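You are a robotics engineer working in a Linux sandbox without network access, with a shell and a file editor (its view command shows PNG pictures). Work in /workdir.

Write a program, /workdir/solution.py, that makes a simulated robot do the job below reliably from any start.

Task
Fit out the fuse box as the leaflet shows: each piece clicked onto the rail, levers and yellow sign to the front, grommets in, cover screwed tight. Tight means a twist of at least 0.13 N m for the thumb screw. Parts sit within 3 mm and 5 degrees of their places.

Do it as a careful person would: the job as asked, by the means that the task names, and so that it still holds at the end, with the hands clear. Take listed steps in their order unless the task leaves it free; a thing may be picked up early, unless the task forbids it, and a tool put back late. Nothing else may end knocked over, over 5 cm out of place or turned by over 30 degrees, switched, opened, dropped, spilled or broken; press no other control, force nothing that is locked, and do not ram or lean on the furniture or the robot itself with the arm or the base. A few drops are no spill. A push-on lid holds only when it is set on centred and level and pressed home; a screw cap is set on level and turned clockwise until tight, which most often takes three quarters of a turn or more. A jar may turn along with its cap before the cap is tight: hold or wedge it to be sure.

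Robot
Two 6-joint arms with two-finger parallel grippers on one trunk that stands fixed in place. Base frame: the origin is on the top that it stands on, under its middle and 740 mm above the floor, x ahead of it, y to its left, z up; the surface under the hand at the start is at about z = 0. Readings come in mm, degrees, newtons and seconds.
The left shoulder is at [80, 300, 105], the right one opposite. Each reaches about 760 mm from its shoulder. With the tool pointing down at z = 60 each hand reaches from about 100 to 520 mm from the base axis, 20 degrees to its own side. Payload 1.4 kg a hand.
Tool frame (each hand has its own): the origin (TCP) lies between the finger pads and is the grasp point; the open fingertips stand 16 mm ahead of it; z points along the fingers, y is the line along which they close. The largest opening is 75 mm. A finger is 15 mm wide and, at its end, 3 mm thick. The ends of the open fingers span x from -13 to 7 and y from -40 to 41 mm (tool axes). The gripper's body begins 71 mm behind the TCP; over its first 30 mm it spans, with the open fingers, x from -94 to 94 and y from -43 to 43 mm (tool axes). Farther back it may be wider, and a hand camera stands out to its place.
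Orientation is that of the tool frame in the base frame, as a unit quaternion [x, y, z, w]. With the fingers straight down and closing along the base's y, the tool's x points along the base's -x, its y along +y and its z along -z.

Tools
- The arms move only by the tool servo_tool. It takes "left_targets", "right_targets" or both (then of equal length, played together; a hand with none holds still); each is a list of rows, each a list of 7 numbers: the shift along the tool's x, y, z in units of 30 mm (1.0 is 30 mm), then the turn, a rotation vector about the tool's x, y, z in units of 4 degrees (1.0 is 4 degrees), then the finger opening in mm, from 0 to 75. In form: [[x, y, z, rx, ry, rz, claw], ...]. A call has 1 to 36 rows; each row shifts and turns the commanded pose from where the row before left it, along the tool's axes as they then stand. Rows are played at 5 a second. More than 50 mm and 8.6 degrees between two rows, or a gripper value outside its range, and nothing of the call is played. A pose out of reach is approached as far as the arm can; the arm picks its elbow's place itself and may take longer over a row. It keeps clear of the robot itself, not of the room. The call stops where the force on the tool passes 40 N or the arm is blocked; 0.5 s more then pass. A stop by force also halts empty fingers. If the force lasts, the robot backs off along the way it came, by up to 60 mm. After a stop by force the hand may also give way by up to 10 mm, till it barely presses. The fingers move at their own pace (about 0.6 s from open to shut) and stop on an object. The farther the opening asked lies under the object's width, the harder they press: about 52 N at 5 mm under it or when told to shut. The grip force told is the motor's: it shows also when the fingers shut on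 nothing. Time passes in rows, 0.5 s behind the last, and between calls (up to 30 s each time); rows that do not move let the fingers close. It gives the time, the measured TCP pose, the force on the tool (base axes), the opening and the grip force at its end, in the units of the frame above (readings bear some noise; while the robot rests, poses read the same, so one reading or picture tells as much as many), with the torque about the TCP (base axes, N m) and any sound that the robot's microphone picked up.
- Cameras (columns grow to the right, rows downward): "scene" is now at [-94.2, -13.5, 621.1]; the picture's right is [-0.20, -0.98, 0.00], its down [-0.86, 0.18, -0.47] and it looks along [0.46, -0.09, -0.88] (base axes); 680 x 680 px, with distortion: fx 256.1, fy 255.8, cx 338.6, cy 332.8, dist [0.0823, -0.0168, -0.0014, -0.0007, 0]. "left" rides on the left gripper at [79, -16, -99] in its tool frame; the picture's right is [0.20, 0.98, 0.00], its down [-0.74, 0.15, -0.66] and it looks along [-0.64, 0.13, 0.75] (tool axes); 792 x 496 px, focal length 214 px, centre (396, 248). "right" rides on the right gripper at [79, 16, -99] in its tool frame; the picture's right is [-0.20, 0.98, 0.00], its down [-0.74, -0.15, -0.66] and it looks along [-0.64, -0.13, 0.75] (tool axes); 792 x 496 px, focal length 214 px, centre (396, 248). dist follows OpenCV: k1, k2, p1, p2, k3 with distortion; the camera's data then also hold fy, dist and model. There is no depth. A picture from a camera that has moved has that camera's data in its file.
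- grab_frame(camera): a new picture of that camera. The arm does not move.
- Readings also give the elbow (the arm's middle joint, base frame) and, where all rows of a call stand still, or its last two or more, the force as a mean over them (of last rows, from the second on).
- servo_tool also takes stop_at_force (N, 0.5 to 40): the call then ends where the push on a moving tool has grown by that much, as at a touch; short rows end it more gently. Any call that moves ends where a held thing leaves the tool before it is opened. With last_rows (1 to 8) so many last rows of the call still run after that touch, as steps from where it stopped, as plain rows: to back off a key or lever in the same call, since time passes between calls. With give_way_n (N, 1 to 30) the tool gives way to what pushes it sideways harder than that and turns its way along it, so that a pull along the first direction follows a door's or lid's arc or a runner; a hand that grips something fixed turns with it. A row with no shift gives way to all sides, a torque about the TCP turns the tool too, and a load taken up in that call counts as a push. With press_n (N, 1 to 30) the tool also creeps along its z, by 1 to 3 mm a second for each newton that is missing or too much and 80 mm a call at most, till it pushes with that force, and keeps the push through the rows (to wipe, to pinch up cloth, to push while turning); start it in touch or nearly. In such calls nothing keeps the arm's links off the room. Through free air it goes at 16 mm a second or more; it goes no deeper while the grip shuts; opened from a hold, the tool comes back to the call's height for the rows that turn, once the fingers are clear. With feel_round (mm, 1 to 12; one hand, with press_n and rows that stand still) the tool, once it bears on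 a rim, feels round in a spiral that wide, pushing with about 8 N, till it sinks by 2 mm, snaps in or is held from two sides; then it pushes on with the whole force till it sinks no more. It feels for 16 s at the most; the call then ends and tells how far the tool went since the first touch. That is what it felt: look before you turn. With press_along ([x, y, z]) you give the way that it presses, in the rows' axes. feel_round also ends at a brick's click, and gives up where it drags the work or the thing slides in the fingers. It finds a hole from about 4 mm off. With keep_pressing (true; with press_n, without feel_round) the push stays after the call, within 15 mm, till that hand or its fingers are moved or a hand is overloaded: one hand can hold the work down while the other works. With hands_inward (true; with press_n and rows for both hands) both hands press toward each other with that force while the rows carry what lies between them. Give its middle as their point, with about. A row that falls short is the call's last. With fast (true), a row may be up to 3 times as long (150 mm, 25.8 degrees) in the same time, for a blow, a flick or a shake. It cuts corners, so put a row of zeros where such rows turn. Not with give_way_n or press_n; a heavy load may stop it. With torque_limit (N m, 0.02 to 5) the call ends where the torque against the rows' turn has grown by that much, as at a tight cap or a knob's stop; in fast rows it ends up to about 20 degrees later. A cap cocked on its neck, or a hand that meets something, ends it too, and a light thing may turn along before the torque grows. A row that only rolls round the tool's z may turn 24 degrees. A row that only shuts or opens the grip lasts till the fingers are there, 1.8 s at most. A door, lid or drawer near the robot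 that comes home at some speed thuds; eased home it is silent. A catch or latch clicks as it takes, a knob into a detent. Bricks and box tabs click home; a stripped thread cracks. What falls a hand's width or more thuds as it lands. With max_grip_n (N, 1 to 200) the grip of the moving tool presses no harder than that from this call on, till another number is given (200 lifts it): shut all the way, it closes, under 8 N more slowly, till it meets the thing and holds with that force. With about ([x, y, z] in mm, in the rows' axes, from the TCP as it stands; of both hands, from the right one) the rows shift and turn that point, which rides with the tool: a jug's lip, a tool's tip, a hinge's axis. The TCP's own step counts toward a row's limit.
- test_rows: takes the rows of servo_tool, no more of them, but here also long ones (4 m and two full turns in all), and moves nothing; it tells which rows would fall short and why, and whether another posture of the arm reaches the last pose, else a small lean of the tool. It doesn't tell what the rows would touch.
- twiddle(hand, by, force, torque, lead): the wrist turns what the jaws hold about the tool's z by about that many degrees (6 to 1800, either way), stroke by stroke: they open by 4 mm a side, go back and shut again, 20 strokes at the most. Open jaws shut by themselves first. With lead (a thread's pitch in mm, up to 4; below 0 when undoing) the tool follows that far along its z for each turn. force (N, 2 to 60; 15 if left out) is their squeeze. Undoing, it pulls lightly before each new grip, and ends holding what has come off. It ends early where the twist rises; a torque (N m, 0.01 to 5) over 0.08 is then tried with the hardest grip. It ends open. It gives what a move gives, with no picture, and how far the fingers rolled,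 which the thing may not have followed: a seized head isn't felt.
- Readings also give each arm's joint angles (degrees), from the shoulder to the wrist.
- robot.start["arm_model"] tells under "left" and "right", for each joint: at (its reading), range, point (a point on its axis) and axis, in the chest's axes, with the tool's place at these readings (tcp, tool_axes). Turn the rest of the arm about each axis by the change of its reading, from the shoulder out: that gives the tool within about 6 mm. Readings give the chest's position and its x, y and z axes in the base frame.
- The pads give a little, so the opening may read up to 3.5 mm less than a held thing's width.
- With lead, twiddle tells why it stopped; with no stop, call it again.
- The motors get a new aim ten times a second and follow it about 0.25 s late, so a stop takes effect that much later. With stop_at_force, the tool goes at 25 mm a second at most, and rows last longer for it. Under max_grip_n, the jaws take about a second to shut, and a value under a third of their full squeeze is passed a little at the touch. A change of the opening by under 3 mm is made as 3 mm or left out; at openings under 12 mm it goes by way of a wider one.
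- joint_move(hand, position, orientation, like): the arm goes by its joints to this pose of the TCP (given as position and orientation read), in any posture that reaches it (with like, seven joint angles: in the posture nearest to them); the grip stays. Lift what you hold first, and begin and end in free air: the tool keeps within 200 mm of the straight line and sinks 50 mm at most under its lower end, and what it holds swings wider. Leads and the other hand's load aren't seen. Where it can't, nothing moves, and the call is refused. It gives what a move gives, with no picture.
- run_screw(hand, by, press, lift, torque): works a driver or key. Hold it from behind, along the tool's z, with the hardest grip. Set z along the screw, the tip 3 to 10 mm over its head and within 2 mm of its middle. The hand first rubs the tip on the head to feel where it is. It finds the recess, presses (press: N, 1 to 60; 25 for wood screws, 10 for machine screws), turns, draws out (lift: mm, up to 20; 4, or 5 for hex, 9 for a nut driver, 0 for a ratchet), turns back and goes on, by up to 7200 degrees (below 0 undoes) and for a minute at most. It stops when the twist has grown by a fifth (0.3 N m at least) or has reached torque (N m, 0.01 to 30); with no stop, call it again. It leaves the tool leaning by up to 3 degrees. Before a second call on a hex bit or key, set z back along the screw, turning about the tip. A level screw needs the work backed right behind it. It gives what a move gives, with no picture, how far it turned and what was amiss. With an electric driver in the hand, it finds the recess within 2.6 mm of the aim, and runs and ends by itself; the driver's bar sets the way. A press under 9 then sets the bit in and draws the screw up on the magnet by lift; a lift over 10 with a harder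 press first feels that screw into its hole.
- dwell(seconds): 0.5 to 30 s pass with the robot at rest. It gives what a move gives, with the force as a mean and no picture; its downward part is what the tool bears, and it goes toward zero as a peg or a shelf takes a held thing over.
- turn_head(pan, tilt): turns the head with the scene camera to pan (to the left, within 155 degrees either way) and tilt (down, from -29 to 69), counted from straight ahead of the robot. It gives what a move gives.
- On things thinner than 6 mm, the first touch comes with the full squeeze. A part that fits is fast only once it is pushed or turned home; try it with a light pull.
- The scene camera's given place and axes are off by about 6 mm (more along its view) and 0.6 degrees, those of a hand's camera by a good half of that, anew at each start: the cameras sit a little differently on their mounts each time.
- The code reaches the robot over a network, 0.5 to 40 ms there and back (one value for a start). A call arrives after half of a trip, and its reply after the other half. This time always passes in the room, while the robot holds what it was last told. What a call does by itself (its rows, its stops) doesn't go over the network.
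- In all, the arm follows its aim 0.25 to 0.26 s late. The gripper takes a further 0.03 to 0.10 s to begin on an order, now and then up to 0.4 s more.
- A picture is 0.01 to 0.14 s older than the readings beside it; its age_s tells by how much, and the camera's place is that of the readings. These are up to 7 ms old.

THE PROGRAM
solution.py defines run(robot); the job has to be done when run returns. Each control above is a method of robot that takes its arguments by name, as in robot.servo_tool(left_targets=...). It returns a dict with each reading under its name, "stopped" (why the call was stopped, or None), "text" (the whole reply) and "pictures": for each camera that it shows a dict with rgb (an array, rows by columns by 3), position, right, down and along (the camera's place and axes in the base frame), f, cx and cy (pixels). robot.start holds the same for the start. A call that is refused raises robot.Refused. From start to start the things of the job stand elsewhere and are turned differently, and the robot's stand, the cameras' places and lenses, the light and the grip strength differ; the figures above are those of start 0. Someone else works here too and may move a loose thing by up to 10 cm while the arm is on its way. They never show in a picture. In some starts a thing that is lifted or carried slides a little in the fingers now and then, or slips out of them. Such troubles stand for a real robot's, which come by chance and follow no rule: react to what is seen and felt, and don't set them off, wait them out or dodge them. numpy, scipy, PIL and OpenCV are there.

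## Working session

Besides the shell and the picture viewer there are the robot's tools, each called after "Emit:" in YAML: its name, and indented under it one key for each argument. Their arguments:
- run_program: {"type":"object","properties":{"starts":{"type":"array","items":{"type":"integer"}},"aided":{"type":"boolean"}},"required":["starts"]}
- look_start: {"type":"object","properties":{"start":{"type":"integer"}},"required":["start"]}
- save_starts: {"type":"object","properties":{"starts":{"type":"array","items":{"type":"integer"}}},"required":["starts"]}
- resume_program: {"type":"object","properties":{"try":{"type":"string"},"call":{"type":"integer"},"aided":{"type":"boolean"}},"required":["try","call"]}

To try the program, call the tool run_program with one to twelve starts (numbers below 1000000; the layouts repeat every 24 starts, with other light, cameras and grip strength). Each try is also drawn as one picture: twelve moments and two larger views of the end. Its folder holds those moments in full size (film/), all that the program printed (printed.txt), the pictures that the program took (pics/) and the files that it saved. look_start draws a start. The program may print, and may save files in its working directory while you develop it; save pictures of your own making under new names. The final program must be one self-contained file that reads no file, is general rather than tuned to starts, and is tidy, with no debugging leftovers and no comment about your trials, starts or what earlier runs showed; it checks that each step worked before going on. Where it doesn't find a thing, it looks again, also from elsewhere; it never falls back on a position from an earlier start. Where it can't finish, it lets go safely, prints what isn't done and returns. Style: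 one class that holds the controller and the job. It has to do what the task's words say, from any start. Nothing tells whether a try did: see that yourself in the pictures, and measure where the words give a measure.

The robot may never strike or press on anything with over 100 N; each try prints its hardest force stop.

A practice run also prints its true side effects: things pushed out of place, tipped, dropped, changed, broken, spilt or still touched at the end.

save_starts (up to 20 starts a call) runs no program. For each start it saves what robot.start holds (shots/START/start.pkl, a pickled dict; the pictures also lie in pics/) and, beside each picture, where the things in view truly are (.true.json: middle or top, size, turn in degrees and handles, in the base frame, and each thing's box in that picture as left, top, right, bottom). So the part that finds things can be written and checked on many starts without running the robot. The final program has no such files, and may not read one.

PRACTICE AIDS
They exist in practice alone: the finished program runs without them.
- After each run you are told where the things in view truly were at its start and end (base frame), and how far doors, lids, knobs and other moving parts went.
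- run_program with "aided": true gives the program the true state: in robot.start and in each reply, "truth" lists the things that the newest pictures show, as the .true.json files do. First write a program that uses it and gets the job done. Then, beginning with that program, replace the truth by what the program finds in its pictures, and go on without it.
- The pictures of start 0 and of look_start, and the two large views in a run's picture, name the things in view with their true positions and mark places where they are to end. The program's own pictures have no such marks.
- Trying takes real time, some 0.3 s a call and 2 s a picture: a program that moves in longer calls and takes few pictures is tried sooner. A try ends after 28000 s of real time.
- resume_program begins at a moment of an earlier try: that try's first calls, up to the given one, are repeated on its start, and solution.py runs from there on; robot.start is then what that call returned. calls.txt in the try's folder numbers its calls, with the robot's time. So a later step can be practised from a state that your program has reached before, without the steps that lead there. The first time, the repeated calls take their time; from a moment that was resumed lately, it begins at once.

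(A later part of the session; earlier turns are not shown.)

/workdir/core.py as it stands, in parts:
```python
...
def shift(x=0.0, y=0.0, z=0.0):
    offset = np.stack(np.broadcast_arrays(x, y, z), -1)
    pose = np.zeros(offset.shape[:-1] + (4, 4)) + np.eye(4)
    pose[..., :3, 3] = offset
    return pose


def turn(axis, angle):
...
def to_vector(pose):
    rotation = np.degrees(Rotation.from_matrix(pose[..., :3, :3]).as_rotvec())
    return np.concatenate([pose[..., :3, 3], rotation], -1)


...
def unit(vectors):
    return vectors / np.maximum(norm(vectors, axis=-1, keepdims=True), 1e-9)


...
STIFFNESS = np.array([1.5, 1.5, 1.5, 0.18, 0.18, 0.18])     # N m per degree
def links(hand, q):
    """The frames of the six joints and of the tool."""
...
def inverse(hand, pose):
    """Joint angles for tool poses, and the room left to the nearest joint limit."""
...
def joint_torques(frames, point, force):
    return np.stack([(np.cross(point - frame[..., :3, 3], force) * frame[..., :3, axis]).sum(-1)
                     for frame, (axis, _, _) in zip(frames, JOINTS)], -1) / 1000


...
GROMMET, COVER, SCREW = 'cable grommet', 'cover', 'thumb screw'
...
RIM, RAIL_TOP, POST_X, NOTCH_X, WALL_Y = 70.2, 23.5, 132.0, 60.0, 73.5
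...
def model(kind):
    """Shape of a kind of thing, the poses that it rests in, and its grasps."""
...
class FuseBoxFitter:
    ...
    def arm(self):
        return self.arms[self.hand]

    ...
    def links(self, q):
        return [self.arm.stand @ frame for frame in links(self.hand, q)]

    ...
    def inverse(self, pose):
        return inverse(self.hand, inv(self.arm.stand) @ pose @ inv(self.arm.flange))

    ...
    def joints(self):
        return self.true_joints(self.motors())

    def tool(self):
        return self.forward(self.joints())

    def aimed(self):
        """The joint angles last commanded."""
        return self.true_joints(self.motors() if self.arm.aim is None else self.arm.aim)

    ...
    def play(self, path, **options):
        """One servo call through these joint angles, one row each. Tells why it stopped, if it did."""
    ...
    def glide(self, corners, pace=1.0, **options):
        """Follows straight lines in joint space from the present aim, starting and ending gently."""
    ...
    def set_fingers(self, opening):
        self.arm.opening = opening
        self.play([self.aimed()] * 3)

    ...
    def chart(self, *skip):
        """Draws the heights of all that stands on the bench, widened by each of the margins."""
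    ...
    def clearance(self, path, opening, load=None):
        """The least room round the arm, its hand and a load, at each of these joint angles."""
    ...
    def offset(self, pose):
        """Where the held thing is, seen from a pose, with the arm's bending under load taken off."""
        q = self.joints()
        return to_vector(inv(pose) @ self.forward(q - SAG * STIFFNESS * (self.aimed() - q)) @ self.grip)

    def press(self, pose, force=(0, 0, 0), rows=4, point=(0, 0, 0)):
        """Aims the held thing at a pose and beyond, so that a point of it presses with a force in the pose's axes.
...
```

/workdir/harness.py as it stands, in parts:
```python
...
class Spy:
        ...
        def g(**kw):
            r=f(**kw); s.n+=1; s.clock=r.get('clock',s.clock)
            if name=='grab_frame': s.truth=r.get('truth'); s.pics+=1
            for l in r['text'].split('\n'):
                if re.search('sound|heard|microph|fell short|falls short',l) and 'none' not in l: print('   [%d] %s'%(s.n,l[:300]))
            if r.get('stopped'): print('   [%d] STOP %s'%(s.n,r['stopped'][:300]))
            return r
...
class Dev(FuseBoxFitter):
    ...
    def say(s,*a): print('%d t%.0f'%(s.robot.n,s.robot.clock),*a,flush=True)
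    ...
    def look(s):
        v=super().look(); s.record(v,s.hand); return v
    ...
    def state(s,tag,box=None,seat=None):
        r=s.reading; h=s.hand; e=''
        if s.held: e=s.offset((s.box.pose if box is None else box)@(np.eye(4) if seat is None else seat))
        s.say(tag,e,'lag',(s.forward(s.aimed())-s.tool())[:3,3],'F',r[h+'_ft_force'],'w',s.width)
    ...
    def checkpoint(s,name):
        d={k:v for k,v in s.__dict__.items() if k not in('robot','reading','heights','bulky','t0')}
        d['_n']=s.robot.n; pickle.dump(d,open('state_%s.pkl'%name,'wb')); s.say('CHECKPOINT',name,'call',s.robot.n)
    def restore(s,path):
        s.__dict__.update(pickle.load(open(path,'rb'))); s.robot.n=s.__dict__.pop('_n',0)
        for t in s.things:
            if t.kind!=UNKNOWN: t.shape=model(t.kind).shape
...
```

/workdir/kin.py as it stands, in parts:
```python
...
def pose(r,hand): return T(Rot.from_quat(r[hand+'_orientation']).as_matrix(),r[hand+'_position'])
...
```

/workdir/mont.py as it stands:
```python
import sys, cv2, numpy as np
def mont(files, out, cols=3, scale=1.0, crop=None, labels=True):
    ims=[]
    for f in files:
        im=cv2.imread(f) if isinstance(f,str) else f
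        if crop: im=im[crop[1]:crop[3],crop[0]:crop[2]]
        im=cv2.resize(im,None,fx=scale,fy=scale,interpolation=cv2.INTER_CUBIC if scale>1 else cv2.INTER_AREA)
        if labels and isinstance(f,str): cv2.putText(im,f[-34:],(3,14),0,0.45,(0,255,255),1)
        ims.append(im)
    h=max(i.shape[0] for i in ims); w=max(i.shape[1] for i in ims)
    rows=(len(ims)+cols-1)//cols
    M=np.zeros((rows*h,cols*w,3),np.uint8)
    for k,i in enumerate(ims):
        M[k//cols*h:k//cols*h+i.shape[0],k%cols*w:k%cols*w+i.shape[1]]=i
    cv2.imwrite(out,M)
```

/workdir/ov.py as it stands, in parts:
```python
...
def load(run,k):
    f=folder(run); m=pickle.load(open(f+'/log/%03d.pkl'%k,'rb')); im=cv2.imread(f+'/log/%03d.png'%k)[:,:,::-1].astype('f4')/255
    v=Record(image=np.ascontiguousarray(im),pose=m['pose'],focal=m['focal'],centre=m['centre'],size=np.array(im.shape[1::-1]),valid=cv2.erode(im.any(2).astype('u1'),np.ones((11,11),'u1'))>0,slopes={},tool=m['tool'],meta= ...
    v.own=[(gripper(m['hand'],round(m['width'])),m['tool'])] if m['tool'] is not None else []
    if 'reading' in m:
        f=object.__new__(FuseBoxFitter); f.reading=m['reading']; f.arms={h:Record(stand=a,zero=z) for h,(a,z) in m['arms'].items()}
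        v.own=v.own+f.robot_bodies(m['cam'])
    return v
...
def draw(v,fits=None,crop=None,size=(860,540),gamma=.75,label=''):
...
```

Emit:
resume_program:
  try: "024_start1"
  call: 598
  aided: true

```text
start 1: the program ran to its end; ended at 1078 s after 29 calls; force stops 0; side effects: fb screw0 is still touched; picture: runs/026_start1/film.png
truly, at the start (base frame, mm): cable grommet middle [290.0, -65.0, 13.0], turned -117.0 degrees; cable grommet middle [394.0, -54.0, 13.0], turned -104.0 degrees; fuse box cover middle [273.0, 69.0, 10.0], turned 3.0 degrees; isolator middle [338.0, 661.0, 18.0], turned -94.0 degrees; trip switch middle [462.0, 697.0, 18.0], turned 58.0 degrees; cooker trip middle [223.0, 728.0, 9.0], turned 6.0 degrees; ring trip middle [422.0, 546.0, 9.0], turned -6.0 degrees; heater trip middle [95.0, 520.0, 9.0], turned -138.0 degrees; shed trip middle [74.0, 659.0, 9.0], turned -124.0 degrees; lighting trip middle [163.0, 855.0, 9.0], turned -72.0 degrees; lighting trip middle [303.0, 766.0, 9.0], turned -164.0 degrees; blanking piece middle [268.0, 558.0, 31.0], turned 71.0 degrees; thumb screw middle [220.0, -63.0, 19.0], turned -90.0 degrees; thumb screw middle [220.0, -117.0, 19.0], turned -90.0 degrees; leaflet middle [579.0, 400.0, 133.0], turned -90.0 degrees
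truly, at the end (base frame, mm): fuse box cover middle [286.0, 351.0, 80.0], turned -90.0 degrees; isolator middle [285.0, 269.0, 55.0], turned -90.0 degrees; trip switch middle [285.0, 305.0, 55.0], turned -90.0 degrees; cooker trip middle [285.0, 332.0, 55.0], turned -90.0 degrees; ring trip middle [285.0, 350.0, 55.0], turned -90.0 degrees; heater trip middle [285.0, 368.0, 55.0], turned -90.0 degrees; shed trip middle [285.0, 386.0, 55.0], turned -90.0 degrees; lighting trip middle [285.0, 422.0, 55.0], turned -90.0 degrees; lighting trip middle [285.0, 404.0, 55.0], turned -90.0 degrees; thumb screw middle [287.0, 220.0, 86.0], turned 158.0 degrees; thumb screw middle [220.0, -117.0, 19.0], turned -90.0 degrees; leaflet middle [579.0, 400.0, 133.0], turned -90.0 degrees
598 t1047 plan thumb screw left cost 5.5 lean 0 w 18.6 final 0.1s
598 t1047 plan thumb screw left cost 5.8 lean 0 w 18.6 final 0.1s
598 t1047 plan thumb screw left cost 5.5 lean 0 w 18.6 final 0.1s
600 t1052 #99 see thumb screw True 0.66 moved [-2.2  1.   0.2  0.   0.   0.2] facing 0.0 TRUE [220.0, -63.0, 19.0] y-90 t0 err [ 5.3  5.2 -0.3]
604 t1057 seat [132.    0.   63.2   0.    0.   90. ]
605 t1061 CHECKPOINT over call 605
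606 t1061 #100 grip 0.71 n51 [ 0.1  0.1 -3.2  0.   0.5  0. ] w 17.6
606 t1061 #100 box 0.71 n93 [ 0.7  0.6 -0.5 -0.   0.4  0.1]
606 t1061 cover 0.8220934131738767 272.1129197605532 [-0.3  1.8 -0.4 -0.2 -0.1  0.1]
612 t1068 over [ 0.6  0.4 13.9  0.2 -9.6 -0.1] lag [2.2 0.9 1.5] F [-0.6, -0.1, -1.4] w 17.6
613 t1068 over [([286.0, 351.0, 80.0], -90.0, 0), ([284.0, 220.0, 91.0], -123.0, 9)] T [0.0, -0.04, -0.01]
614 t1069 touch [  1.5  -0.6  11.9   0.5 -10.1  -0.4] lag [ 0.2  1.4 -4.3] F [1.5, 0.3, 5.4] w 17.6
615 t1069 touch [([286.0, 351.0, 80.0], -90.0, 0), ([285.0, 220.0, 89.0], -123.0, 10)] T [-0.03, -0.03, 0.01]
616 t1070 level [ 1.4 -0.3 12.1  0.8 -1.4 -0.3] lag [-0.4  1.6 -7.3] F [-3.4, 1.2, 4.1] w 17.6
617 t1070 level [([286.0, 351.0, 80.0], -90.0, 0), ([288.0, 220.0, 90.0], -124.0, 1)] T [0.03, -0.05, -0.03]
618 t1072 press [ 1.3  0.1 12.   0.6 -1.3 -0.2] lag [ -0.    1.5 -12.9] F [0.1, -0.5, 11.2] w 17.6
619 t1072 press [([286.0, 351.0, 80.0], -90.0, 0), ([288.0, 219.0, 89.0], -124.0, 1)] T [0.01, -0.11, 0.01]
619 t1072 CHECKPOINT in call 619
620 t1073 turn [  0.6  -0.5  12.2   0.3  -1.3 -19.4] lag [  0.6   0.7 -13. ] F [0.1, 0.9, 9.6] w 17.6
621 t1073 turn [([286.0, 351.0, 80.0], -90.0, 0), ([288.0, 220.0, 90.0], -142.0, 1)] T [-0.02, -0.1, 0.06]
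622 t1075 turn [ -1.2  -1.    7.8   0.5  -0.1 -39.1] lag [ 1.5  0.6 -8.9] F [-0.1, 0.3, 7.1] w 17.6
623 t1075 turn [([286.0, 351.0, 80.0], -90.0, 0), ([286.0, 220.0, 86.0], -162.0, 0)] T [0.01, -0.01, 0.06]
624 t1076 turn [ -1.3  -0.6   7.7   0.4   0.  -59.3] lag [ 0.5 -0.4 -9. ] F [1.9, -0.1, 7.7] w 17.6
625 t1076 turn [([286.0, 351.0, 80.0], -90.0, 0), ([286.0, 220.0, 86.0], 178.0, 0)] T [-0.07, 0.05, 0.13]
626 t1078 turn [ -1.4  -0.1   7.7   0.4   0.3 -79.2] lag [-0.8 -1.  -9.2] F [1.3, 0.4, 8.2] w 17.6
627 t1078 turn [([286.0, 351.0, 80.0], -90.0, 0), ([287.0, 220.0, 86.0], 158.0, 1)] T [-0.02, -0.06, 0.04]
627 t1078 CHECKPOINT turned call 627
```

```bash
cd /workdir && python - <<'E'
from ov import *
ims=[draw(load('26',100),size=(800,500)),draw(load('26',100),crop=(330,150,490,250),size=(800,500))]
for k in (101,103,106,108): ims.append(draw(load('26',k),crop=(330,150,490,250),size=(800,500)))
mont(ims,'v/a.png',2)
E
```

```text
(no output)
```

View /workdir/v/a.png

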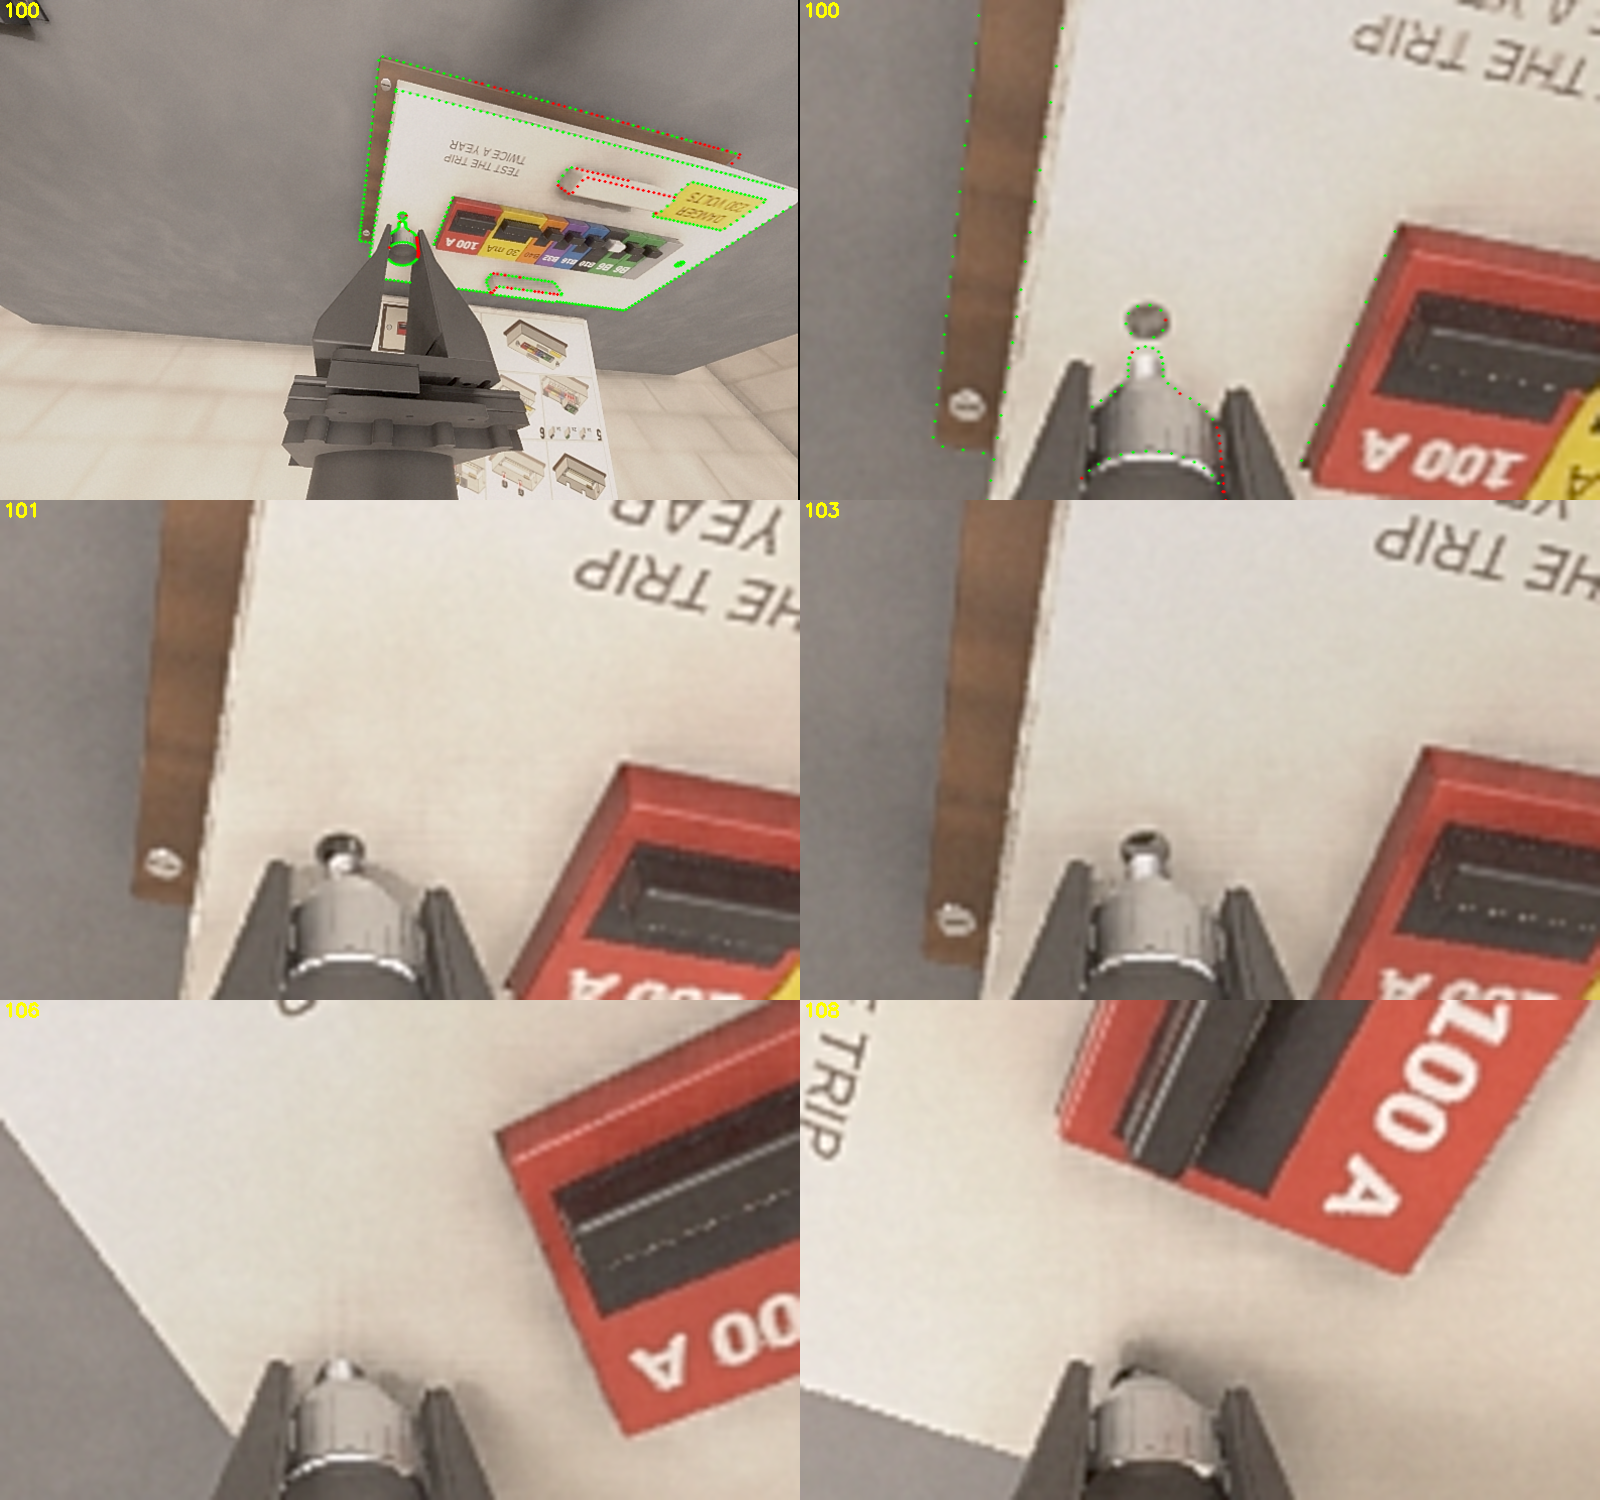

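```bash
cd /workdir && cat > solution.py <<'E'
import sys
sys.path.insert(0,'/workdir')
from harness import *
def run(robot):
    s=Dev(robot); s.restore('/workdir/runs/026_start1/state_turned.pkl')
    def tr(tag):
        v=s.look(); T=[t for t in s.robot.truth if t['name'] in('thumb screw','fuse box cover') and t['centre'][2]>40]
        s.say(tag,[(t['centre'],t['yaw'],t['tilt']) for t in T],'T',s.reading['left_wrist_torque']); return v
    try:
        place=shift(POST_X,0,RIM-7)
        home=s.box.pose@shift(.7,.6,-.5)@place@turn(Z,10)
        s.state('start',home)
        for f in (0,1,2,3,4):
            e=s.offset(home)
            s.press(home@shift(z=6),(*(f*unit(np.array([.5,-.85]))),-3)); s.state('side %d'%f,home); tr('')
        s.checkpoint('side')
        for a in (-30,-60,-90):
            s.press(home@shift(z=6)@turn(Z,a),(0,0,-5)); s.state('turn',home); tr('turn')
    except Exception: traceback.print_exc(file=sys.stdout)
E
```

```text
(no output)
```

Emit:
resume_program:
  try: "026_start1"
  call: 627
  aided: true

```text
start 1: the program ran to its end; ended at 1091 s after 16 calls; force stops 0; side effects: fb screw0 is still touched; picture: runs/027_start1/film.png
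truly, at the start (base frame, mm): cable grommet middle [290.0, -65.0, 13.0], turned -117.0 degrees; cable grommet middle [394.0, -54.0, 13.0], turned -104.0 degrees; fuse box cover middle [273.0, 69.0, 10.0], turned 3.0 degrees; isolator middle [338.0, 661.0, 18.0], turned -94.0 degrees; trip switch middle [462.0, 697.0, 18.0], turned 58.0 degrees; cooker trip middle [223.0, 728.0, 9.0], turned 6.0 degrees; ring trip middle [422.0, 546.0, 9.0], turned -6.0 degrees; heater trip middle [95.0, 520.0, 9.0], turned -138.0 degrees; shed trip middle [74.0, 659.0, 9.0], turned -124.0 degrees; lighting trip middle [163.0, 855.0, 9.0], turned -72.0 degrees; lighting trip middle [303.0, 766.0, 9.0], turned -164.0 degrees; blanking piece middle [268.0, 558.0, 31.0], turned 71.0 degrees; thumb screw middle [220.0, -63.0, 19.0], turned -90.0 degrees; thumb screw middle [220.0, -117.0, 19.0], turned -90.0 degrees; leaflet middle [579.0, 400.0, 133.0], turned -90.0 degrees
truly, at the end (base frame, mm): cable grommet middle [358.0, 290.0, 56.0], turned -90.0 degrees; fuse box cover middle [286.0, 351.0, 80.0], turned -90.0 degrees; isolator middle [285.0, 269.0, 55.0], turned -90.0 degrees; trip switch middle [285.0, 305.0, 55.0], turned -90.0 degrees; cooker trip middle [285.0, 332.0, 55.0], turned -90.0 degrees; ring trip middle [285.0, 350.0, 55.0], turned -90.0 degrees; heater trip middle [285.0, 368.0, 55.0], turned -90.0 degrees; shed trip middle [285.0, 386.0, 55.0], turned -90.0 degrees; lighting trip middle [285.0, 422.0, 55.0], turned -90.0 degrees; lighting trip middle [285.0, 404.0, 55.0], turned -90.0 degrees; blanking piece middle [285.0, 440.0, 51.0], turned 90.0 degrees; thumb screw middle [285.0, 218.0, 83.0], turned 93.0 degrees; thumb screw middle [220.0, -117.0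, 19.0], turned -90.0 degrees; leaflet middle [579.0, 400.0, 133.0], turned -90.0 degrees
627 t1078 start [-0.9  0.2  8.  -0.1  0.3  0.9] lag [-0.8 -1.1 -9.2] F [1.0, 0.2, 7.0] w 17.6
628 t1080 side 0 [-0.8  0.1  8.2  0.7  0.9  0.1] lag [-0.8 -0.7 -6. ] F [1.3, 0.5, 4.6] w 17.6
629 t1080  [([286.0, 351.0, 80.0], -90.0, 0), ([287.0, 220.0, 86.0], 157.0, 1)] T [-0.01, 0.06, -0.03]
630 t1081 side 1 [-1.   0.5  8.3  0.8  0.9  0.1] lag [-5.1 -3.  -6.5] F [0.5, 0.6, 5.9] w 17.6
631 t1081  [([286.0, 351.0, 80.0], -90.0, 0), ([287.0, 220.0, 86.0], 157.0, 1)] T [0.04, -0.07, 0.03]
632 t1082 side 2 [-1.3  0.5  8.3  1.   1.1  0.1] lag [-9.1 -4.9 -6.9] F [2.0, 1.3, 5.3] w 17.6
633 t1082  [([286.0, 351.0, 80.0], -90.0, 0), ([287.0, 220.0, 86.0], 157.0, 1)] T [0.01, -0.13, -0.01]
634 t1084 side 3 [-1.4  0.   8.4  0.7  0.9  0. ] lag [-13.   -7.2  -7.3] F [1.5, 2.2, 5.7] w 17.6
635 t1084  [([286.0, 351.0, 80.0], -90.0, 0), ([286.0, 219.0, 86.0], 157.0, 0)] T [0.04, -0.11, -0.04]
636 t1085 side 4 [-0.6 -1.8  6.3  0.2  0.9  0. ] lag [-15.9  -8.1  -5.5] F [0.0, 3.8, 1.1] w 17.6
637 t1085  [([286.0, 351.0, 80.0], -90.0, 0), ([285.0, 218.0, 83.0], 157.0, 0)] T [0.13, -0.16, -0.09]
637 t1085 CHECKPOINT side call 637
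638 t1087 turn [  0.4  -2.3   6.   -0.3   0.4 -28.8] lag [-2.3  0.  -7. ] F [-0.4, -0.3, 4.9] w 17.6
639 t1087 turn [([286.0, 351.0, 80.0], -90.0, 0), ([285.0, 218.0, 83.0], 128.0, 0)] T [-0.06, -0.34, 0.06]
640 t1089 turn [ -0.1  -2.3   5.7  -0.4   0.6 -59.3] lag [-4.3  1.  -7.2] F [0.1, 0.7, 5.9] w 17.6
641 t1089 turn [([286.0, 351.0, 80.0], -90.0, 0), ([285.0, 218.0, 83.0], 98.0, 0)] T [-0.25, 0.0, 0.06]
642 t1091 turn [ -1.2  -2.2   5.2   1.3  -1.4 -63.5] lag [-13.8  17.1  -6.8] F [1.8, -6.1, 5.8] w 17.6
643 t1091 turn [([286.0, 351.0, 80.0], -90.0, 0), ([285.0, 218.0, 83.0], 93.0, 0)] T [0.36, 0.23, 0.0]
```

```bash
cd /workdir && cat > solution.py <<'E'
import sys
sys.path.insert(0,'/workdir')
from harness import *
def run(robot):
    s=Dev(robot); s.restore('/workdir/runs/027_start1/state_side.pkl')
    def tr(tag):
        v=s.look(); T=[t for t in s.robot.truth if t['name'] in('thumb screw',) and t['centre'][2]>40]
        s.say(tag,[(t['centre'],t['yaw'],t['tilt']) for t in T],'T',s.reading['left_wrist_torque'],'q6',s.joints()[5]); return v
    try:
        place=shift(POST_X,0,RIM-7)
        home=s.box.pose@shift(.7,.6,-.5)@place@turn(Z,10)@shift(-.3,-2.0)
        s.press(home@shift(z=5.5),(0,0,-3)); s.state('relaxed',home); tr('')
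        for k in range(5):
            t=s.robot.clock
            s.reading=s.robot.twiddle(hand='left',by=360,force=15,torque=.2,lead=1.0)
            print('  ',s.robot.clock-t,[l for l in s.reading['text'].split('\n') if not re.match('(left|right|chest|head|clock)[_ :]',l) or 'allow' in l],s.reading['stopped'])
            s.say('tool',to_vector(inv(home)@s.tool()@s.grip)); tr('tw')
    except Exception: traceback.print_exc(file=sys.stdout)
E
```

```text
(no output)
```

Emit:
resume_program:
  try: "027_start1"
  call: 637
  aided: true

```text
start 1: the program ran to its end; ended at 1406 s after 12 calls; force stops 0; side effects: fb cover is still touched; picture: runs/028_start1/film.png
truly, at the start (base frame, mm): cable grommet middle [290.0, -65.0, 13.0], turned -117.0 degrees; cable grommet middle [394.0, -54.0, 13.0], turned -104.0 degrees; fuse box cover middle [273.0, 69.0, 10.0], turned 3.0 degrees; isolator middle [338.0, 661.0, 18.0], turned -94.0 degrees; trip switch middle [462.0, 697.0, 18.0], turned 58.0 degrees; cooker trip middle [223.0, 728.0, 9.0], turned 6.0 degrees; ring trip middle [422.0, 546.0, 9.0], turned -6.0 degrees; heater trip middle [95.0, 520.0, 9.0], turned -138.0 degrees; shed trip middle [74.0, 659.0, 9.0], turned -124.0 degrees; lighting trip middle [163.0, 855.0, 9.0], turned -72.0 degrees; lighting trip middle [303.0, 766.0, 9.0], turned -164.0 degrees; blanking piece middle [268.0, 558.0, 31.0], turned 71.0 degrees; thumb screw middle [220.0, -63.0, 19.0], turned -90.0 degrees; thumb screw middle [220.0, -117.0, 19.0], turned -90.0 degrees; leaflet middle [579.0, 400.0, 133.0], turned -90.0 degrees
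truly, at the end (base frame, mm): fuse box cover middle [285.0, 351.0, 80.0], turned -90.0 degrees; isolator middle [285.0, 269.0, 55.0], turned -90.0 degrees; trip switch middle [285.0, 305.0, 55.0], turned -90.0 degrees; cooker trip middle [285.0, 332.0, 55.0], turned -90.0 degrees; ring trip middle [285.0, 350.0, 55.0], turned -90.0 degrees; heater trip middle [285.0, 368.0, 55.0], turned -90.0 degrees; shed trip middle [285.0, 386.0, 55.0], turned -90.0 degrees; lighting trip middle [285.0, 422.0, 55.0], turned -90.0 degrees; lighting trip middle [285.0, 404.0, 55.0], turned -90.0 degrees; blanking piece middle [285.0, 440.0, 51.0], turned 90.0 degrees; thumb screw middle [285.0, 218.0, 83.0], turned 55.0 degrees; thumb screw middle [220.0, -117.0, 19.0], turned -90.0 degrees; leaflet middle [579.0, 400.0, 133.0], turned -90.0 degrees
638 t1087 relaxed [0.8 0.3 5.9 0.2 0.5 0.1] lag [-1.6  0.2 -4.3] F [1.0, -0.2, 4.7] w 17.6
639 t1087  [([285.0, 218.0, 83.0], 157.0, 0)] T [-0.04, 0.17, -0.02] q6 -52.06013035461749
   65.79999999999995 ['fingers rolled: 42.0', 'strokes: 3'] None
640 t1153 tool [ -0.   -1.3   0.9   0.2   0.1 -50.8]
641 t1153 tw [([285.0, 218.0, 83.0], 117.0, 0)] T [0.01, 0.03, 0.01] q6 -101.12604834185161
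   69.0 ['fingers rolled: 63.0', 'strokes: 2'] None
642 t1222 tool [ -0.    0.2   0.7   0.1   0.4 -42.8]
643 t1222 tw [([285.0, 218.0, 83.0], 55.0, 0)] T [0.0, 0.0, 0.0] q6 -93.05824018140396
   63.200000000000045 ['fingers rolled: 2.0', 'strokes: 2'] None
644 t1285 tool [  4.3  -2.    7.    1.1   1.5 -67.2]
645 t1285 tw [([285.0, 218.0, 83.0], 55.0, 0)] T [-0.06, -0.01, 0.05] q6 -116.21859794694615
   64.70000000000005 ['fingers rolled: 2.0', 'strokes: 2'] None
646 t1350 tool [  5.   -7.1   1.9   0.    2.2 -68.5]
647 t1350 tw [([285.0, 218.0, 83.0], 55.0, 0)] T [0.0, -0.01, -0.01] q6 -116.11877380857078
   [648] STOP the grip shut on nothing
   56.59999999999991 ['fingers rolled: 0.0', 'strokes: 0', 'stopped: the grip shut on nothing'] the grip shut on nothing
648 t1406 tool [ 13.5 -21.1   0.2   0.1   2.9 -73. ]
649 t1406 tw [([285.0, 218.0, 83.0], 55.0, 0)] T [0.0, 0.04, 0.0] q6 -116.15405114548052
```

```bash
cd /workdir
cat > solution.py <<'E'
import sys
sys.path.insert(0,'/workdir')
from harness import *
def run(robot):
    s=Dev(robot); s.restore('/workdir/runs/027_start1/state_side.pkl')
    def tr(tag):
        v=s.look(); T=[t for t in s.robot.truth if t['name'] in('thumb screw',) and t['centre'][2]>40]
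        s.say(tag,[(t['centre'],t['yaw'],t['tilt']) for t in T],'T',s.reading['left_wrist_torque'],'lag6 %.1f'%(s.aimed()-s.joints())[5],'w',s.width,s.reading['left_gripper_force'],s.offset(home)); return v
    try:
        place=shift(POST_X,0,RIM-7)
        home=s.box.pose@shift(.7,.6,-.5)@place@turn(Z,10)@shift(0,-1.0)
        s.press(home@shift(z=5.5),(0,0,-2))
        grasp=[g for g in model(SCREW).grasps if g.lean==0][0]
        s.set_fingers(34); thing=s.held; s.held=None; s.grip=inv(grasp.pose)
        thing.pose=home; thing.seated=True; s.chart(thing)
        yaws=np.arange(0,720,5); q,slack=s.inverse(home@shift(z=3)@turn(Z,-yaws)@grasp.pose)
        good=(slack>6)&(s.clearance(q,34)>3)
        runs=np.split(np.arange(len(yaws)),np.nonzero(~good)[0]); k=max(runs,key=len)[1:]
        print('run',yaws[k[[0,-1]]],q[k[0]],q[k[-1]])
        arc=q[k]
        i=np.argmin(abs(arc-s.joints()).max(1)); s.glide(arc[i::-1])
        for n in range(14):
            s.arm.opening=0; s.play([s.aimed()]*5,max_grip_n=10)
            arcp=np.array([a+joint_torques(s.links(a),home[:3,3],np.array([0,0,-3.]))/STIFFNESS for a in arc])
            try: s.glide(arcp,torque_limit=.15)
            except RuntimeError as e: s.say('stop',e)
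            tr('stroke %d'%n)
            s.checkpoint('k%d'%n)
            if s.reading['stopped'] or not s.arm.exact: break
            s.set_fingers(34); s.glide(arc[::-1])
    except Exception: traceback.print_exc(file=sys.stdout)
E
```

```text
(no output)
```

Emit:
resume_program:
  try: "027_start1"
  call: 637
  aided: true

```text
start 1: the program ran to its end; ended at 1426 s after 101 calls; force stops 0; side effects: none; picture: runs/029_start1/film.png
truly, at the start (base frame, mm): cable grommet middle [290.0, -65.0, 13.0], turned -117.0 degrees; cable grommet middle [394.0, -54.0, 13.0], turned -104.0 degrees; fuse box cover middle [273.0, 69.0, 10.0], turned 3.0 degrees; isolator middle [338.0, 661.0, 18.0], turned -94.0 degrees; trip switch middle [462.0, 697.0, 18.0], turned 58.0 degrees; cooker trip middle [223.0, 728.0, 9.0], turned 6.0 degrees; ring trip middle [422.0, 546.0, 9.0], turned -6.0 degrees; heater trip middle [95.0, 520.0, 9.0], turned -138.0 degrees; shed trip middle [74.0, 659.0, 9.0], turned -124.0 degrees; lighting trip middle [163.0, 855.0, 9.0], turned -72.0 degrees; lighting trip middle [303.0, 766.0, 9.0], turned -164.0 degrees; blanking piece middle [268.0, 558.0, 31.0], turned 71.0 degrees; thumb screw middle [220.0, -63.0, 19.0], turned -90.0 degrees; thumb screw middle [220.0, -117.0, 19.0], turned -90.0 degrees; leaflet middle [579.0, 400.0, 133.0], turned -90.0 degrees
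truly, at the end (base frame, mm): cable grommet middle [358.0, 290.0, 56.0], turned -90.0 degrees; fuse box cover middle [286.0, 351.0, 80.0], turned -90.0 degrees; isolator middle [285.0, 269.0, 55.0], turned -90.0 degrees; trip switch middle [285.0, 305.0, 55.0], turned -90.0 degrees; cooker trip middle [285.0, 332.0, 55.0], turned -90.0 degrees; ring trip middle [285.0, 350.0, 55.0], turned -90.0 degrees; heater trip middle [285.0, 368.0, 55.0], turned -90.0 degrees; shed trip middle [285.0, 386.0, 55.0], turned -90.0 degrees; lighting trip middle [285.0, 422.0, 55.0], turned -90.0 degrees; lighting trip middle [285.0, 404.0, 55.0], turned -90.0 degrees; blanking piece middle [285.0, 440.0, 51.0], turned 90.0 degrees; thumb screw middle [285.0, 218.0, 79.0], turned 143.0 degrees; thumb screw middle [220.0, -117.0, 19.0], turned -90.0 degrees; leaflet middle [579.0, 400.0, 133.0], turned -90.0 degrees
run [180 420] [-11.2 -10.  120.2  70.    0.2 111.7] [ -28.6   -9.4  119.6   70.    -0.3 -110.9]
644 t1108 stroke 0 [([285.0, 218.0, 83.0], -79.0, 0)] T [0.0, 0.08, 0.04] lag6 -1.3 w 18.4 12.3 [ -1.7   0.    1.6  -0.3   1.2 -59.4]
644 t1108 CHECKPOINT k0 call 644
651 t1131 stroke 1 [([285.0, 218.0, 82.0], 44.0, 0)] T [-0.05, 0.01, 0.07] lag6 -1.2 w 18.4 9.2 [ -1.8   0.6   0.9  -0.2   1.1 -59.3]
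651 t1131 CHECKPOINT k1 call 651
658 t1155 stroke 2 [([285.0, 218.0, 82.0], 165.0, 0)] T [-0.08, 0.0, 0.04] lag6 -1.0 w 18.0 13.6 [ -1.6   0.2   1.8  -0.2   0.9 -59.4]
658 t1155 CHECKPOINT k2 call 658
665 t1178 stroke 3 [([285.0, 218.0, 81.0], -74.0, 0)] T [0.01, 0.07, 0.01] lag6 -1.2 w 18.4 11.9 [ -1.1   0.2   1.5  -0.2   1.3 -59.6]
665 t1178 CHECKPOINT k3 call 665
672 t1200 stroke 4 [([285.0, 218.0, 81.0], 49.0, 0)] T [-0.04, -0.04, 0.01] lag6 -1.1 w 18.4 9.7 [ -1.7   0.1   1.2  -0.5   1.  -59.4]
672 t1200 CHECKPOINT k4 call 672
679 t1223 stroke 5 [([285.0, 218.0, 80.0], 173.0, 0)] T [-0.08, -0.14, 0.07] lag6 -1.3 w 18.4 11.3 [ -1.4   0.1   2.4  -0.5   1.  -59.3]
679 t1223 CHECKPOINT k5 call 679
686 t1245 stroke 6 [([285.0, 218.0, 80.0], -65.0, 0)] T [-0.02, -0.04, 0.09] lag6 -1.2 w 18.2 10.4 [ -1.2  -0.7   1.9  -0.6   0.6 -59.2]
686 t1245 CHECKPOINT k6 call 686
693 t1268 stroke 7 [([285.0, 218.0, 79.0], 56.0, 0)] T [0.0, 0.09, 0.06] lag6 -1.0 w 18.0 10.2 [ -0.9  -0.3   2.5   0.    0.6 -59.4]
693 t1268 CHECKPOINT k7 call 693
700 t1291 stroke 8 [([285.0, 218.0, 79.0], 177.0, 0)] T [-0.11, -0.01, -0.01] lag6 -1.3 w 18.0 11.0 [ -1.   -0.8   2.9  -0.5   0.5 -59. ]
700 t1291 CHECKPOINT k8 call 700
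707 t1316 stroke 9 [([285.0, 218.0, 79.0], 156.0, 0)] T [-0.08, -0.06, 0.14] lag6 -1.2 w 18.0 10.8 [ -0.2  -2.4   1.9  -0.7  -0.1 -59. ]
707 t1316 CHECKPOINT k9 call 707
714 t1342 stroke 10 [([285.0, 218.0, 79.0], 152.0, 0)] T [0.01, 0.09, 0.16] lag6 -1.4 w 18.0 10.6 [  0.2  -2.5   2.   -0.5  -0.1 -58.9]
714 t1342 CHECKPOINT k10 call 714
721 t1367 stroke 11 [([285.0, 218.0, 79.0], 149.0, 0)] T [0.03, -0.02, 0.11] lag6 -1.0 w 18.0 10.1 [  0.4  -3.4   1.5  -1.2  -0.5 -59. ]
721 t1367 CHECKPOINT k11 call 721
728 t1392 stroke 12 [([285.0, 218.0, 79.0], 146.0, 0)] T [-0.01, 0.04, 0.08] lag6 -1.5 w 18.0 10.3 [  0.7  -3.2   1.7  -1.   -0.6 -58.5]
728 t1392 CHECKPOINT k12 call 728
735 t1416 stroke 13 [([285.0, 218.0, 79.0], 143.0, 0)] T [-0.06, -0.05, 0.14] lag6 -1.1 w 18.0 11.0 [  0.5  -3.2   2.   -0.9  -0.7 -58.8]
735 t1416 CHECKPOINT k13 call 735
```

```bash
cd /workdir && cat > solution.py <<'E'
import sys
sys.path.insert(0,'/workdir')
from harness import *
def run(robot):
    s=Dev(robot); s.restore('/workdir/runs/029_start1/state_k9.pkl')
    np.set_printoptions(precision=2)
    def tr(tag):
        v=s.look(); T=[t for t in s.robot.truth if t['name'] in('thumb screw',) and t['centre'][2]>40]
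        s.say(tag,[t['yaw'] for t in T],'T',s.reading['left_wrist_torque'][2],'F',s.reading['left_ft_force'],'lag',(s.aimed()-s.joints())[[0,5]],s.reading['left_gripper_force'],s.offset(home)[[0,1,5]]); return v
    try:
        place=shift(POST_X,0,RIM-7)
        home=s.box.pose@shift(.7,.6,-.5)@place@turn(Z,10)@shift(0,-1.0)
        grasp=[g for g in model(SCREW).grasps if g.lean==0][0]
        yaws=np.arange(180,421,2); arc,slack=s.inverse(home@shift(z=1)@turn(Z,-yaws)@grasp.pose)
        s.set_fingers(34); s.glide(arc[:30:-1]); s.glide(arc[31:40],.3); tr('free')
        s.arm.opening=0; s.play([s.aimed()]*5,max_grip_n=200); tr('shut')
        s.checkpoint('firm')
        for k in range(40,70):
            s.play([arc[k]]); tr('a%d'%(yaws[k]-yaws[39]))
    except Exception: traceback.print_exc(file=sys.stdout)
E
```

```text
(no output)
```

Emit:
resume_program:
  try: "029_start1"
  call: 707
  aided: true

```text
start 1: the program ran to its end; ended at 1352 s after 66 calls; force stops 0; side effects: fb screw0 is still touched; picture: runs/030_start1/film.png
truly, at the start (base frame, mm): cable grommet middle [290.0, -65.0, 13.0], turned -117.0 degrees; cable grommet middle [394.0, -54.0, 13.0], turned -104.0 degrees; fuse box cover middle [273.0, 69.0, 10.0], turned 3.0 degrees; isolator middle [338.0, 661.0, 18.0], turned -94.0 degrees; trip switch middle [462.0, 697.0, 18.0], turned 58.0 degrees; cooker trip middle [223.0, 728.0, 9.0], turned 6.0 degrees; ring trip middle [422.0, 546.0, 9.0], turned -6.0 degrees; heater trip middle [95.0, 520.0, 9.0], turned -138.0 degrees; shed trip middle [74.0, 659.0, 9.0], turned -124.0 degrees; lighting trip middle [163.0, 855.0, 9.0], turned -72.0 degrees; lighting trip middle [303.0, 766.0, 9.0], turned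 -164.0 degrees; blanking piece middle [268.0, 558.0, 31.0], turned 71.0 degrees; thumb screw middle [220.0, -63.0, 19.0], turned -90.0 degrees; thumb screw middle [220.0, -117.0, 19.0], turned -90.0 degrees; leaflet middle [579.0, 400.0, 133.0], turned -90.0 degrees
truly, at the end (base frame, mm): fuse box cover middle [286.0, 351.0, 80.0], turned -90.0 degrees; isolator middle [285.0, 269.0, 55.0], turned -90.0 degrees; trip switch middle [285.0, 305.0, 55.0], turned -90.0 degrees; cooker trip middle [285.0, 332.0, 55.0], turned -90.0 degrees; ring trip middle [285.0, 350.0, 55.0], turned -90.0 degrees; heater trip middle [285.0, 368.0, 55.0], turned -90.0 degrees; shed trip middle [285.0, 386.0, 55.0], turned -90.0 degrees; lighting trip middle [285.0, 404.0, 55.0], turned -90.0 degrees; thumb screw middle [285.0, 218.0, 79.0], turned 123.0 degrees; thumb screw middle [220.0, -117.0, 19.0], turned -90.0 degrees; leaflet middle [579.0, 400.0, 133.0], turned -90.0 degrees
24 -2.01] 56.0 [ 1.04  0.38 98.25]
721 t1331 a8 [151.0] T 0.19 F [-1.2, 0.2, 0.2] lag [-0.27 -1.79] 56.3 [ 1.33  0.29 96.06]
723 t1332 a10 [149.0] T 0.28 F [-0.5, 1.3, 2.0] lag [-0.22 -2.1 ] 56.1 [ 1.02  0.61 94.33]
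725 t1333 a12 [147.0] T 0.2 F [-2.1, 0.1, 0.2] lag [-0.28 -2.09] 55.8 [ 1.36  0.18 92.37]
727 t1334 a14 [146.0] T 0.23 F [-2.2, 0.3, -0.7] lag [-0.25 -2.28] 56.0 [ 1.08  0.48 90.53]
729 t1334 a16 [144.0] T 0.24 F [-0.3, 0.5, -0.4] lag [-0.27 -2.54] 56.0 [ 1.21  0.6  88.81]
731 t1335 a18 [143.0] T 0.29 F [-0.7, 0.1, 0.3] lag [-0.28 -2.35] 56.0 [ 1.49  0.58 86.63]
733 t1336 a20 [141.0] T 0.26 F [-0.3, 1.5, 0.9] lag [-0.17 -2.51] 55.5 [ 1.49  0.7  84.68]
735 t1337 a22 [140.0] T 0.27 F [-2.0, 0.4, -0.4] lag [-0.12 -2.5 ] 56.1 [ 1.27  0.55 82.62]
737 t1338 a24 [139.0] T 0.38 F [4.4, 0.0, 1.8] lag [-0.11 -2.56] 55.7 [ 1.48  0.5  80.67]
739 t1338 a26 [137.0] T 0.35 F [-3.3, 3.0, -0.4] lag [-0.15 -2.81] 55.8 [ 1.3  -0.04 78.95]
741 t1339 a28 [136.0] T 0.24 F [-0.3, 2.4, 0.1] lag [-0.22 -2.78] 56.4 [ 1.33 -0.14 77.  ]
743 t1340 a30 [135.0] T 0.28 F [-0.7, 0.6, 1.2] lag [-0.11 -3.05] 56.3 [ 1.47  0.27 75.16]
745 t1341 a32 [134.0] T 0.27 F [-2.5, 2.8, -0.2] lag [-0.21 -2.77] 56.1 [ 1.26 -0.12 72.98]
747 t1342 a34 [133.0] T 0.33 F [-0.4, -0.8, 0.5] lag [-0.15 -2.75] 55.8 [ 1.46 -0.17 70.91]
749 t1342 a36 [132.0] T 0.28 F [-0.8, 1.2, 0.0] lag [ 0.02 -2.85] 55.4 [ 1.29  0.3  68.83]
751 t1343 a38 [131.0] T 0.28 F [-1.2, 0.6, 0.4] lag [ 0.04 -2.68] 56.4 [ 1.36  0.15 66.64]
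753 t1344 a40 [130.0] T 0.24 F [-1.0, -0.3, 1.5] lag [-0.01 -2.53] 56.4 [ 1.52  0.3  64.55]
755 t1345 a42 [130.0] T 0.22 F [-1.6, -0.3, -0.3] lag [-0.02 -2.68] 55.8 [ 1.62  0.37 62.7 ]
757 t1346 a44 [129.0] T 0.23 F [-1.4, 0.2, 0.0] lag [-0.15 -2.1 ] 56.3 [ 2.1   0.68 60.25]
759 t1346 a46 [129.0] T 0.23 F [0.1, 0.2, 2.2] lag [-0.02 -2.37] 55.8 [ 2.07  1.02 58.39]
761 t1347 a48 [128.0] T 0.21 F [-0.2, 0.3, -0.1] lag [-0.08 -2.55] 55.5 [ 2.29  0.94 56.63]
763 t1348 a50 [127.0] T 0.23 F [1.4, 0.7, 1.7] lag [ 0.11 -2.6 ] 56.7 [ 2.44  1.55 54.49]
765 t1349 a52 [127.0] T 0.23 F [-0.8, -0.1, 1.0] lag [-0.09 -2.65] 55.5 [ 2.92  1.15 52.74]
767 t1350 a54 [126.0] T 0.24 F [-1.4, 0.4, -0.3] lag [-0.06 -2.65] 56.3 [ 3.12  1.27 50.71]
769 t1350 a56 [125.0] T 0.34 F [-0.2, -1.9, 1.3] lag [-0.13 -2.81] 55.3 [ 3.41  1.26 48.93]
771 t1351 a58 [124.0] T 0.32 F [0.6, -0.8, 2.1] lag [-0.04 -2.72] 55.9 [ 3.21  1.25 46.76]
773 t1352 a60 [123.0] T 0.31 F [1.1, -0.7, 1.6] lag [ 0.1  -2.94] 55.9 [ 3.13  1.61 44.84]
```

```bash
cd /workdir && head -8 runs/030_start1/printed.txt; grep -c . runs/030_start1/printed.txt; grep -i "heard\|crack" runs/030_start1/printed.txt
```

```text
711 t1326 free [156.0] T 0.01 F [-1.3, 1.2, 0.2] lag [-0.14 -0.42] 0.1 [ -2.41  -0.63 102.56]
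713 t1328 shut [156.0] T 0.04 F [-0.1, 1.1, 0.0] lag [-0.15 -0.28] 56.4 [  0.92   0.81 102.43]
713 t1328 CHECKPOINT firm call 713
715 t1329 a2 [156.0] T 0.1 F [-1.3, 1.0, -1.1] lag [-0.24 -1.62] 56.1 [  0.89   0.38 101.85]
717 t1329 a4 [154.0] T 0.15 F [-0.9, 0.6, -0.5] lag [-0.17 -1.84] 56.0 [  0.76   0.25 100.01]
719 t1330 a6 [153.0] T 0.16 F [-0.1, 0.6, 0.0] lag [-0.24 -2.01] 56.0 [ 1.04  0.38 98.25]
721 t1331 a8 [151.0] T 0.19 F [-1.2, 0.2, 0.2] lag [-0.27 -1.79] 56.3 [ 1.33  0.29 96.06]
723 t1332 a10 [149.0] T 0.28 F [-0.5, 1.3, 2.0] lag [-0.22 -2.1 ] 56.1 [ 1.02  0.61 94.33]
33
```

```bash
cd /workdir
cat > solution.py <<'E'
import sys
sys.path.insert(0,'/workdir')
from harness import *
def run(robot):
    s=Dev(robot); s.restore('/workdir/runs/027_start1/state_side.pkl')
    def tr(tag):
        v=s.look(); T=[t for t in s.robot.truth if t['name'] in('thumb screw',) and t['centre'][2]>40]
        s.say(tag,[(t['centre'],t['yaw'],t['tilt']) for t in T],s.reading['left_ft_force'],s.offset(home)); return v
    try:
        place=shift(POST_X,0,RIM-7)
        home=s.box.pose@shift(.7,.6,-.5)@place@turn(Z,10)@shift(0,-1.5)
        s.press(home@shift(z=5.5),(0,0,-3)); tr('in')
        for a in (0,-10,-25,-50):
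            s.press(home@shift(z=5.5)@turn(Z,a),(0,0,-4)); tr('turned %d'%a)
            s.press(home@shift(z=6)@turn(Z,a),(0,0,1.5)); tr('pull')
            s.press(home@shift(z=6)@turn(Z,a),(0,0,3)); tr('pull')
            s.press(home@shift(z=5.5)@turn(Z,a),(0,0,-4)); tr('back')
    except Exception: traceback.print_exc(file=sys.stdout)
E
```

```text
(no output)
```

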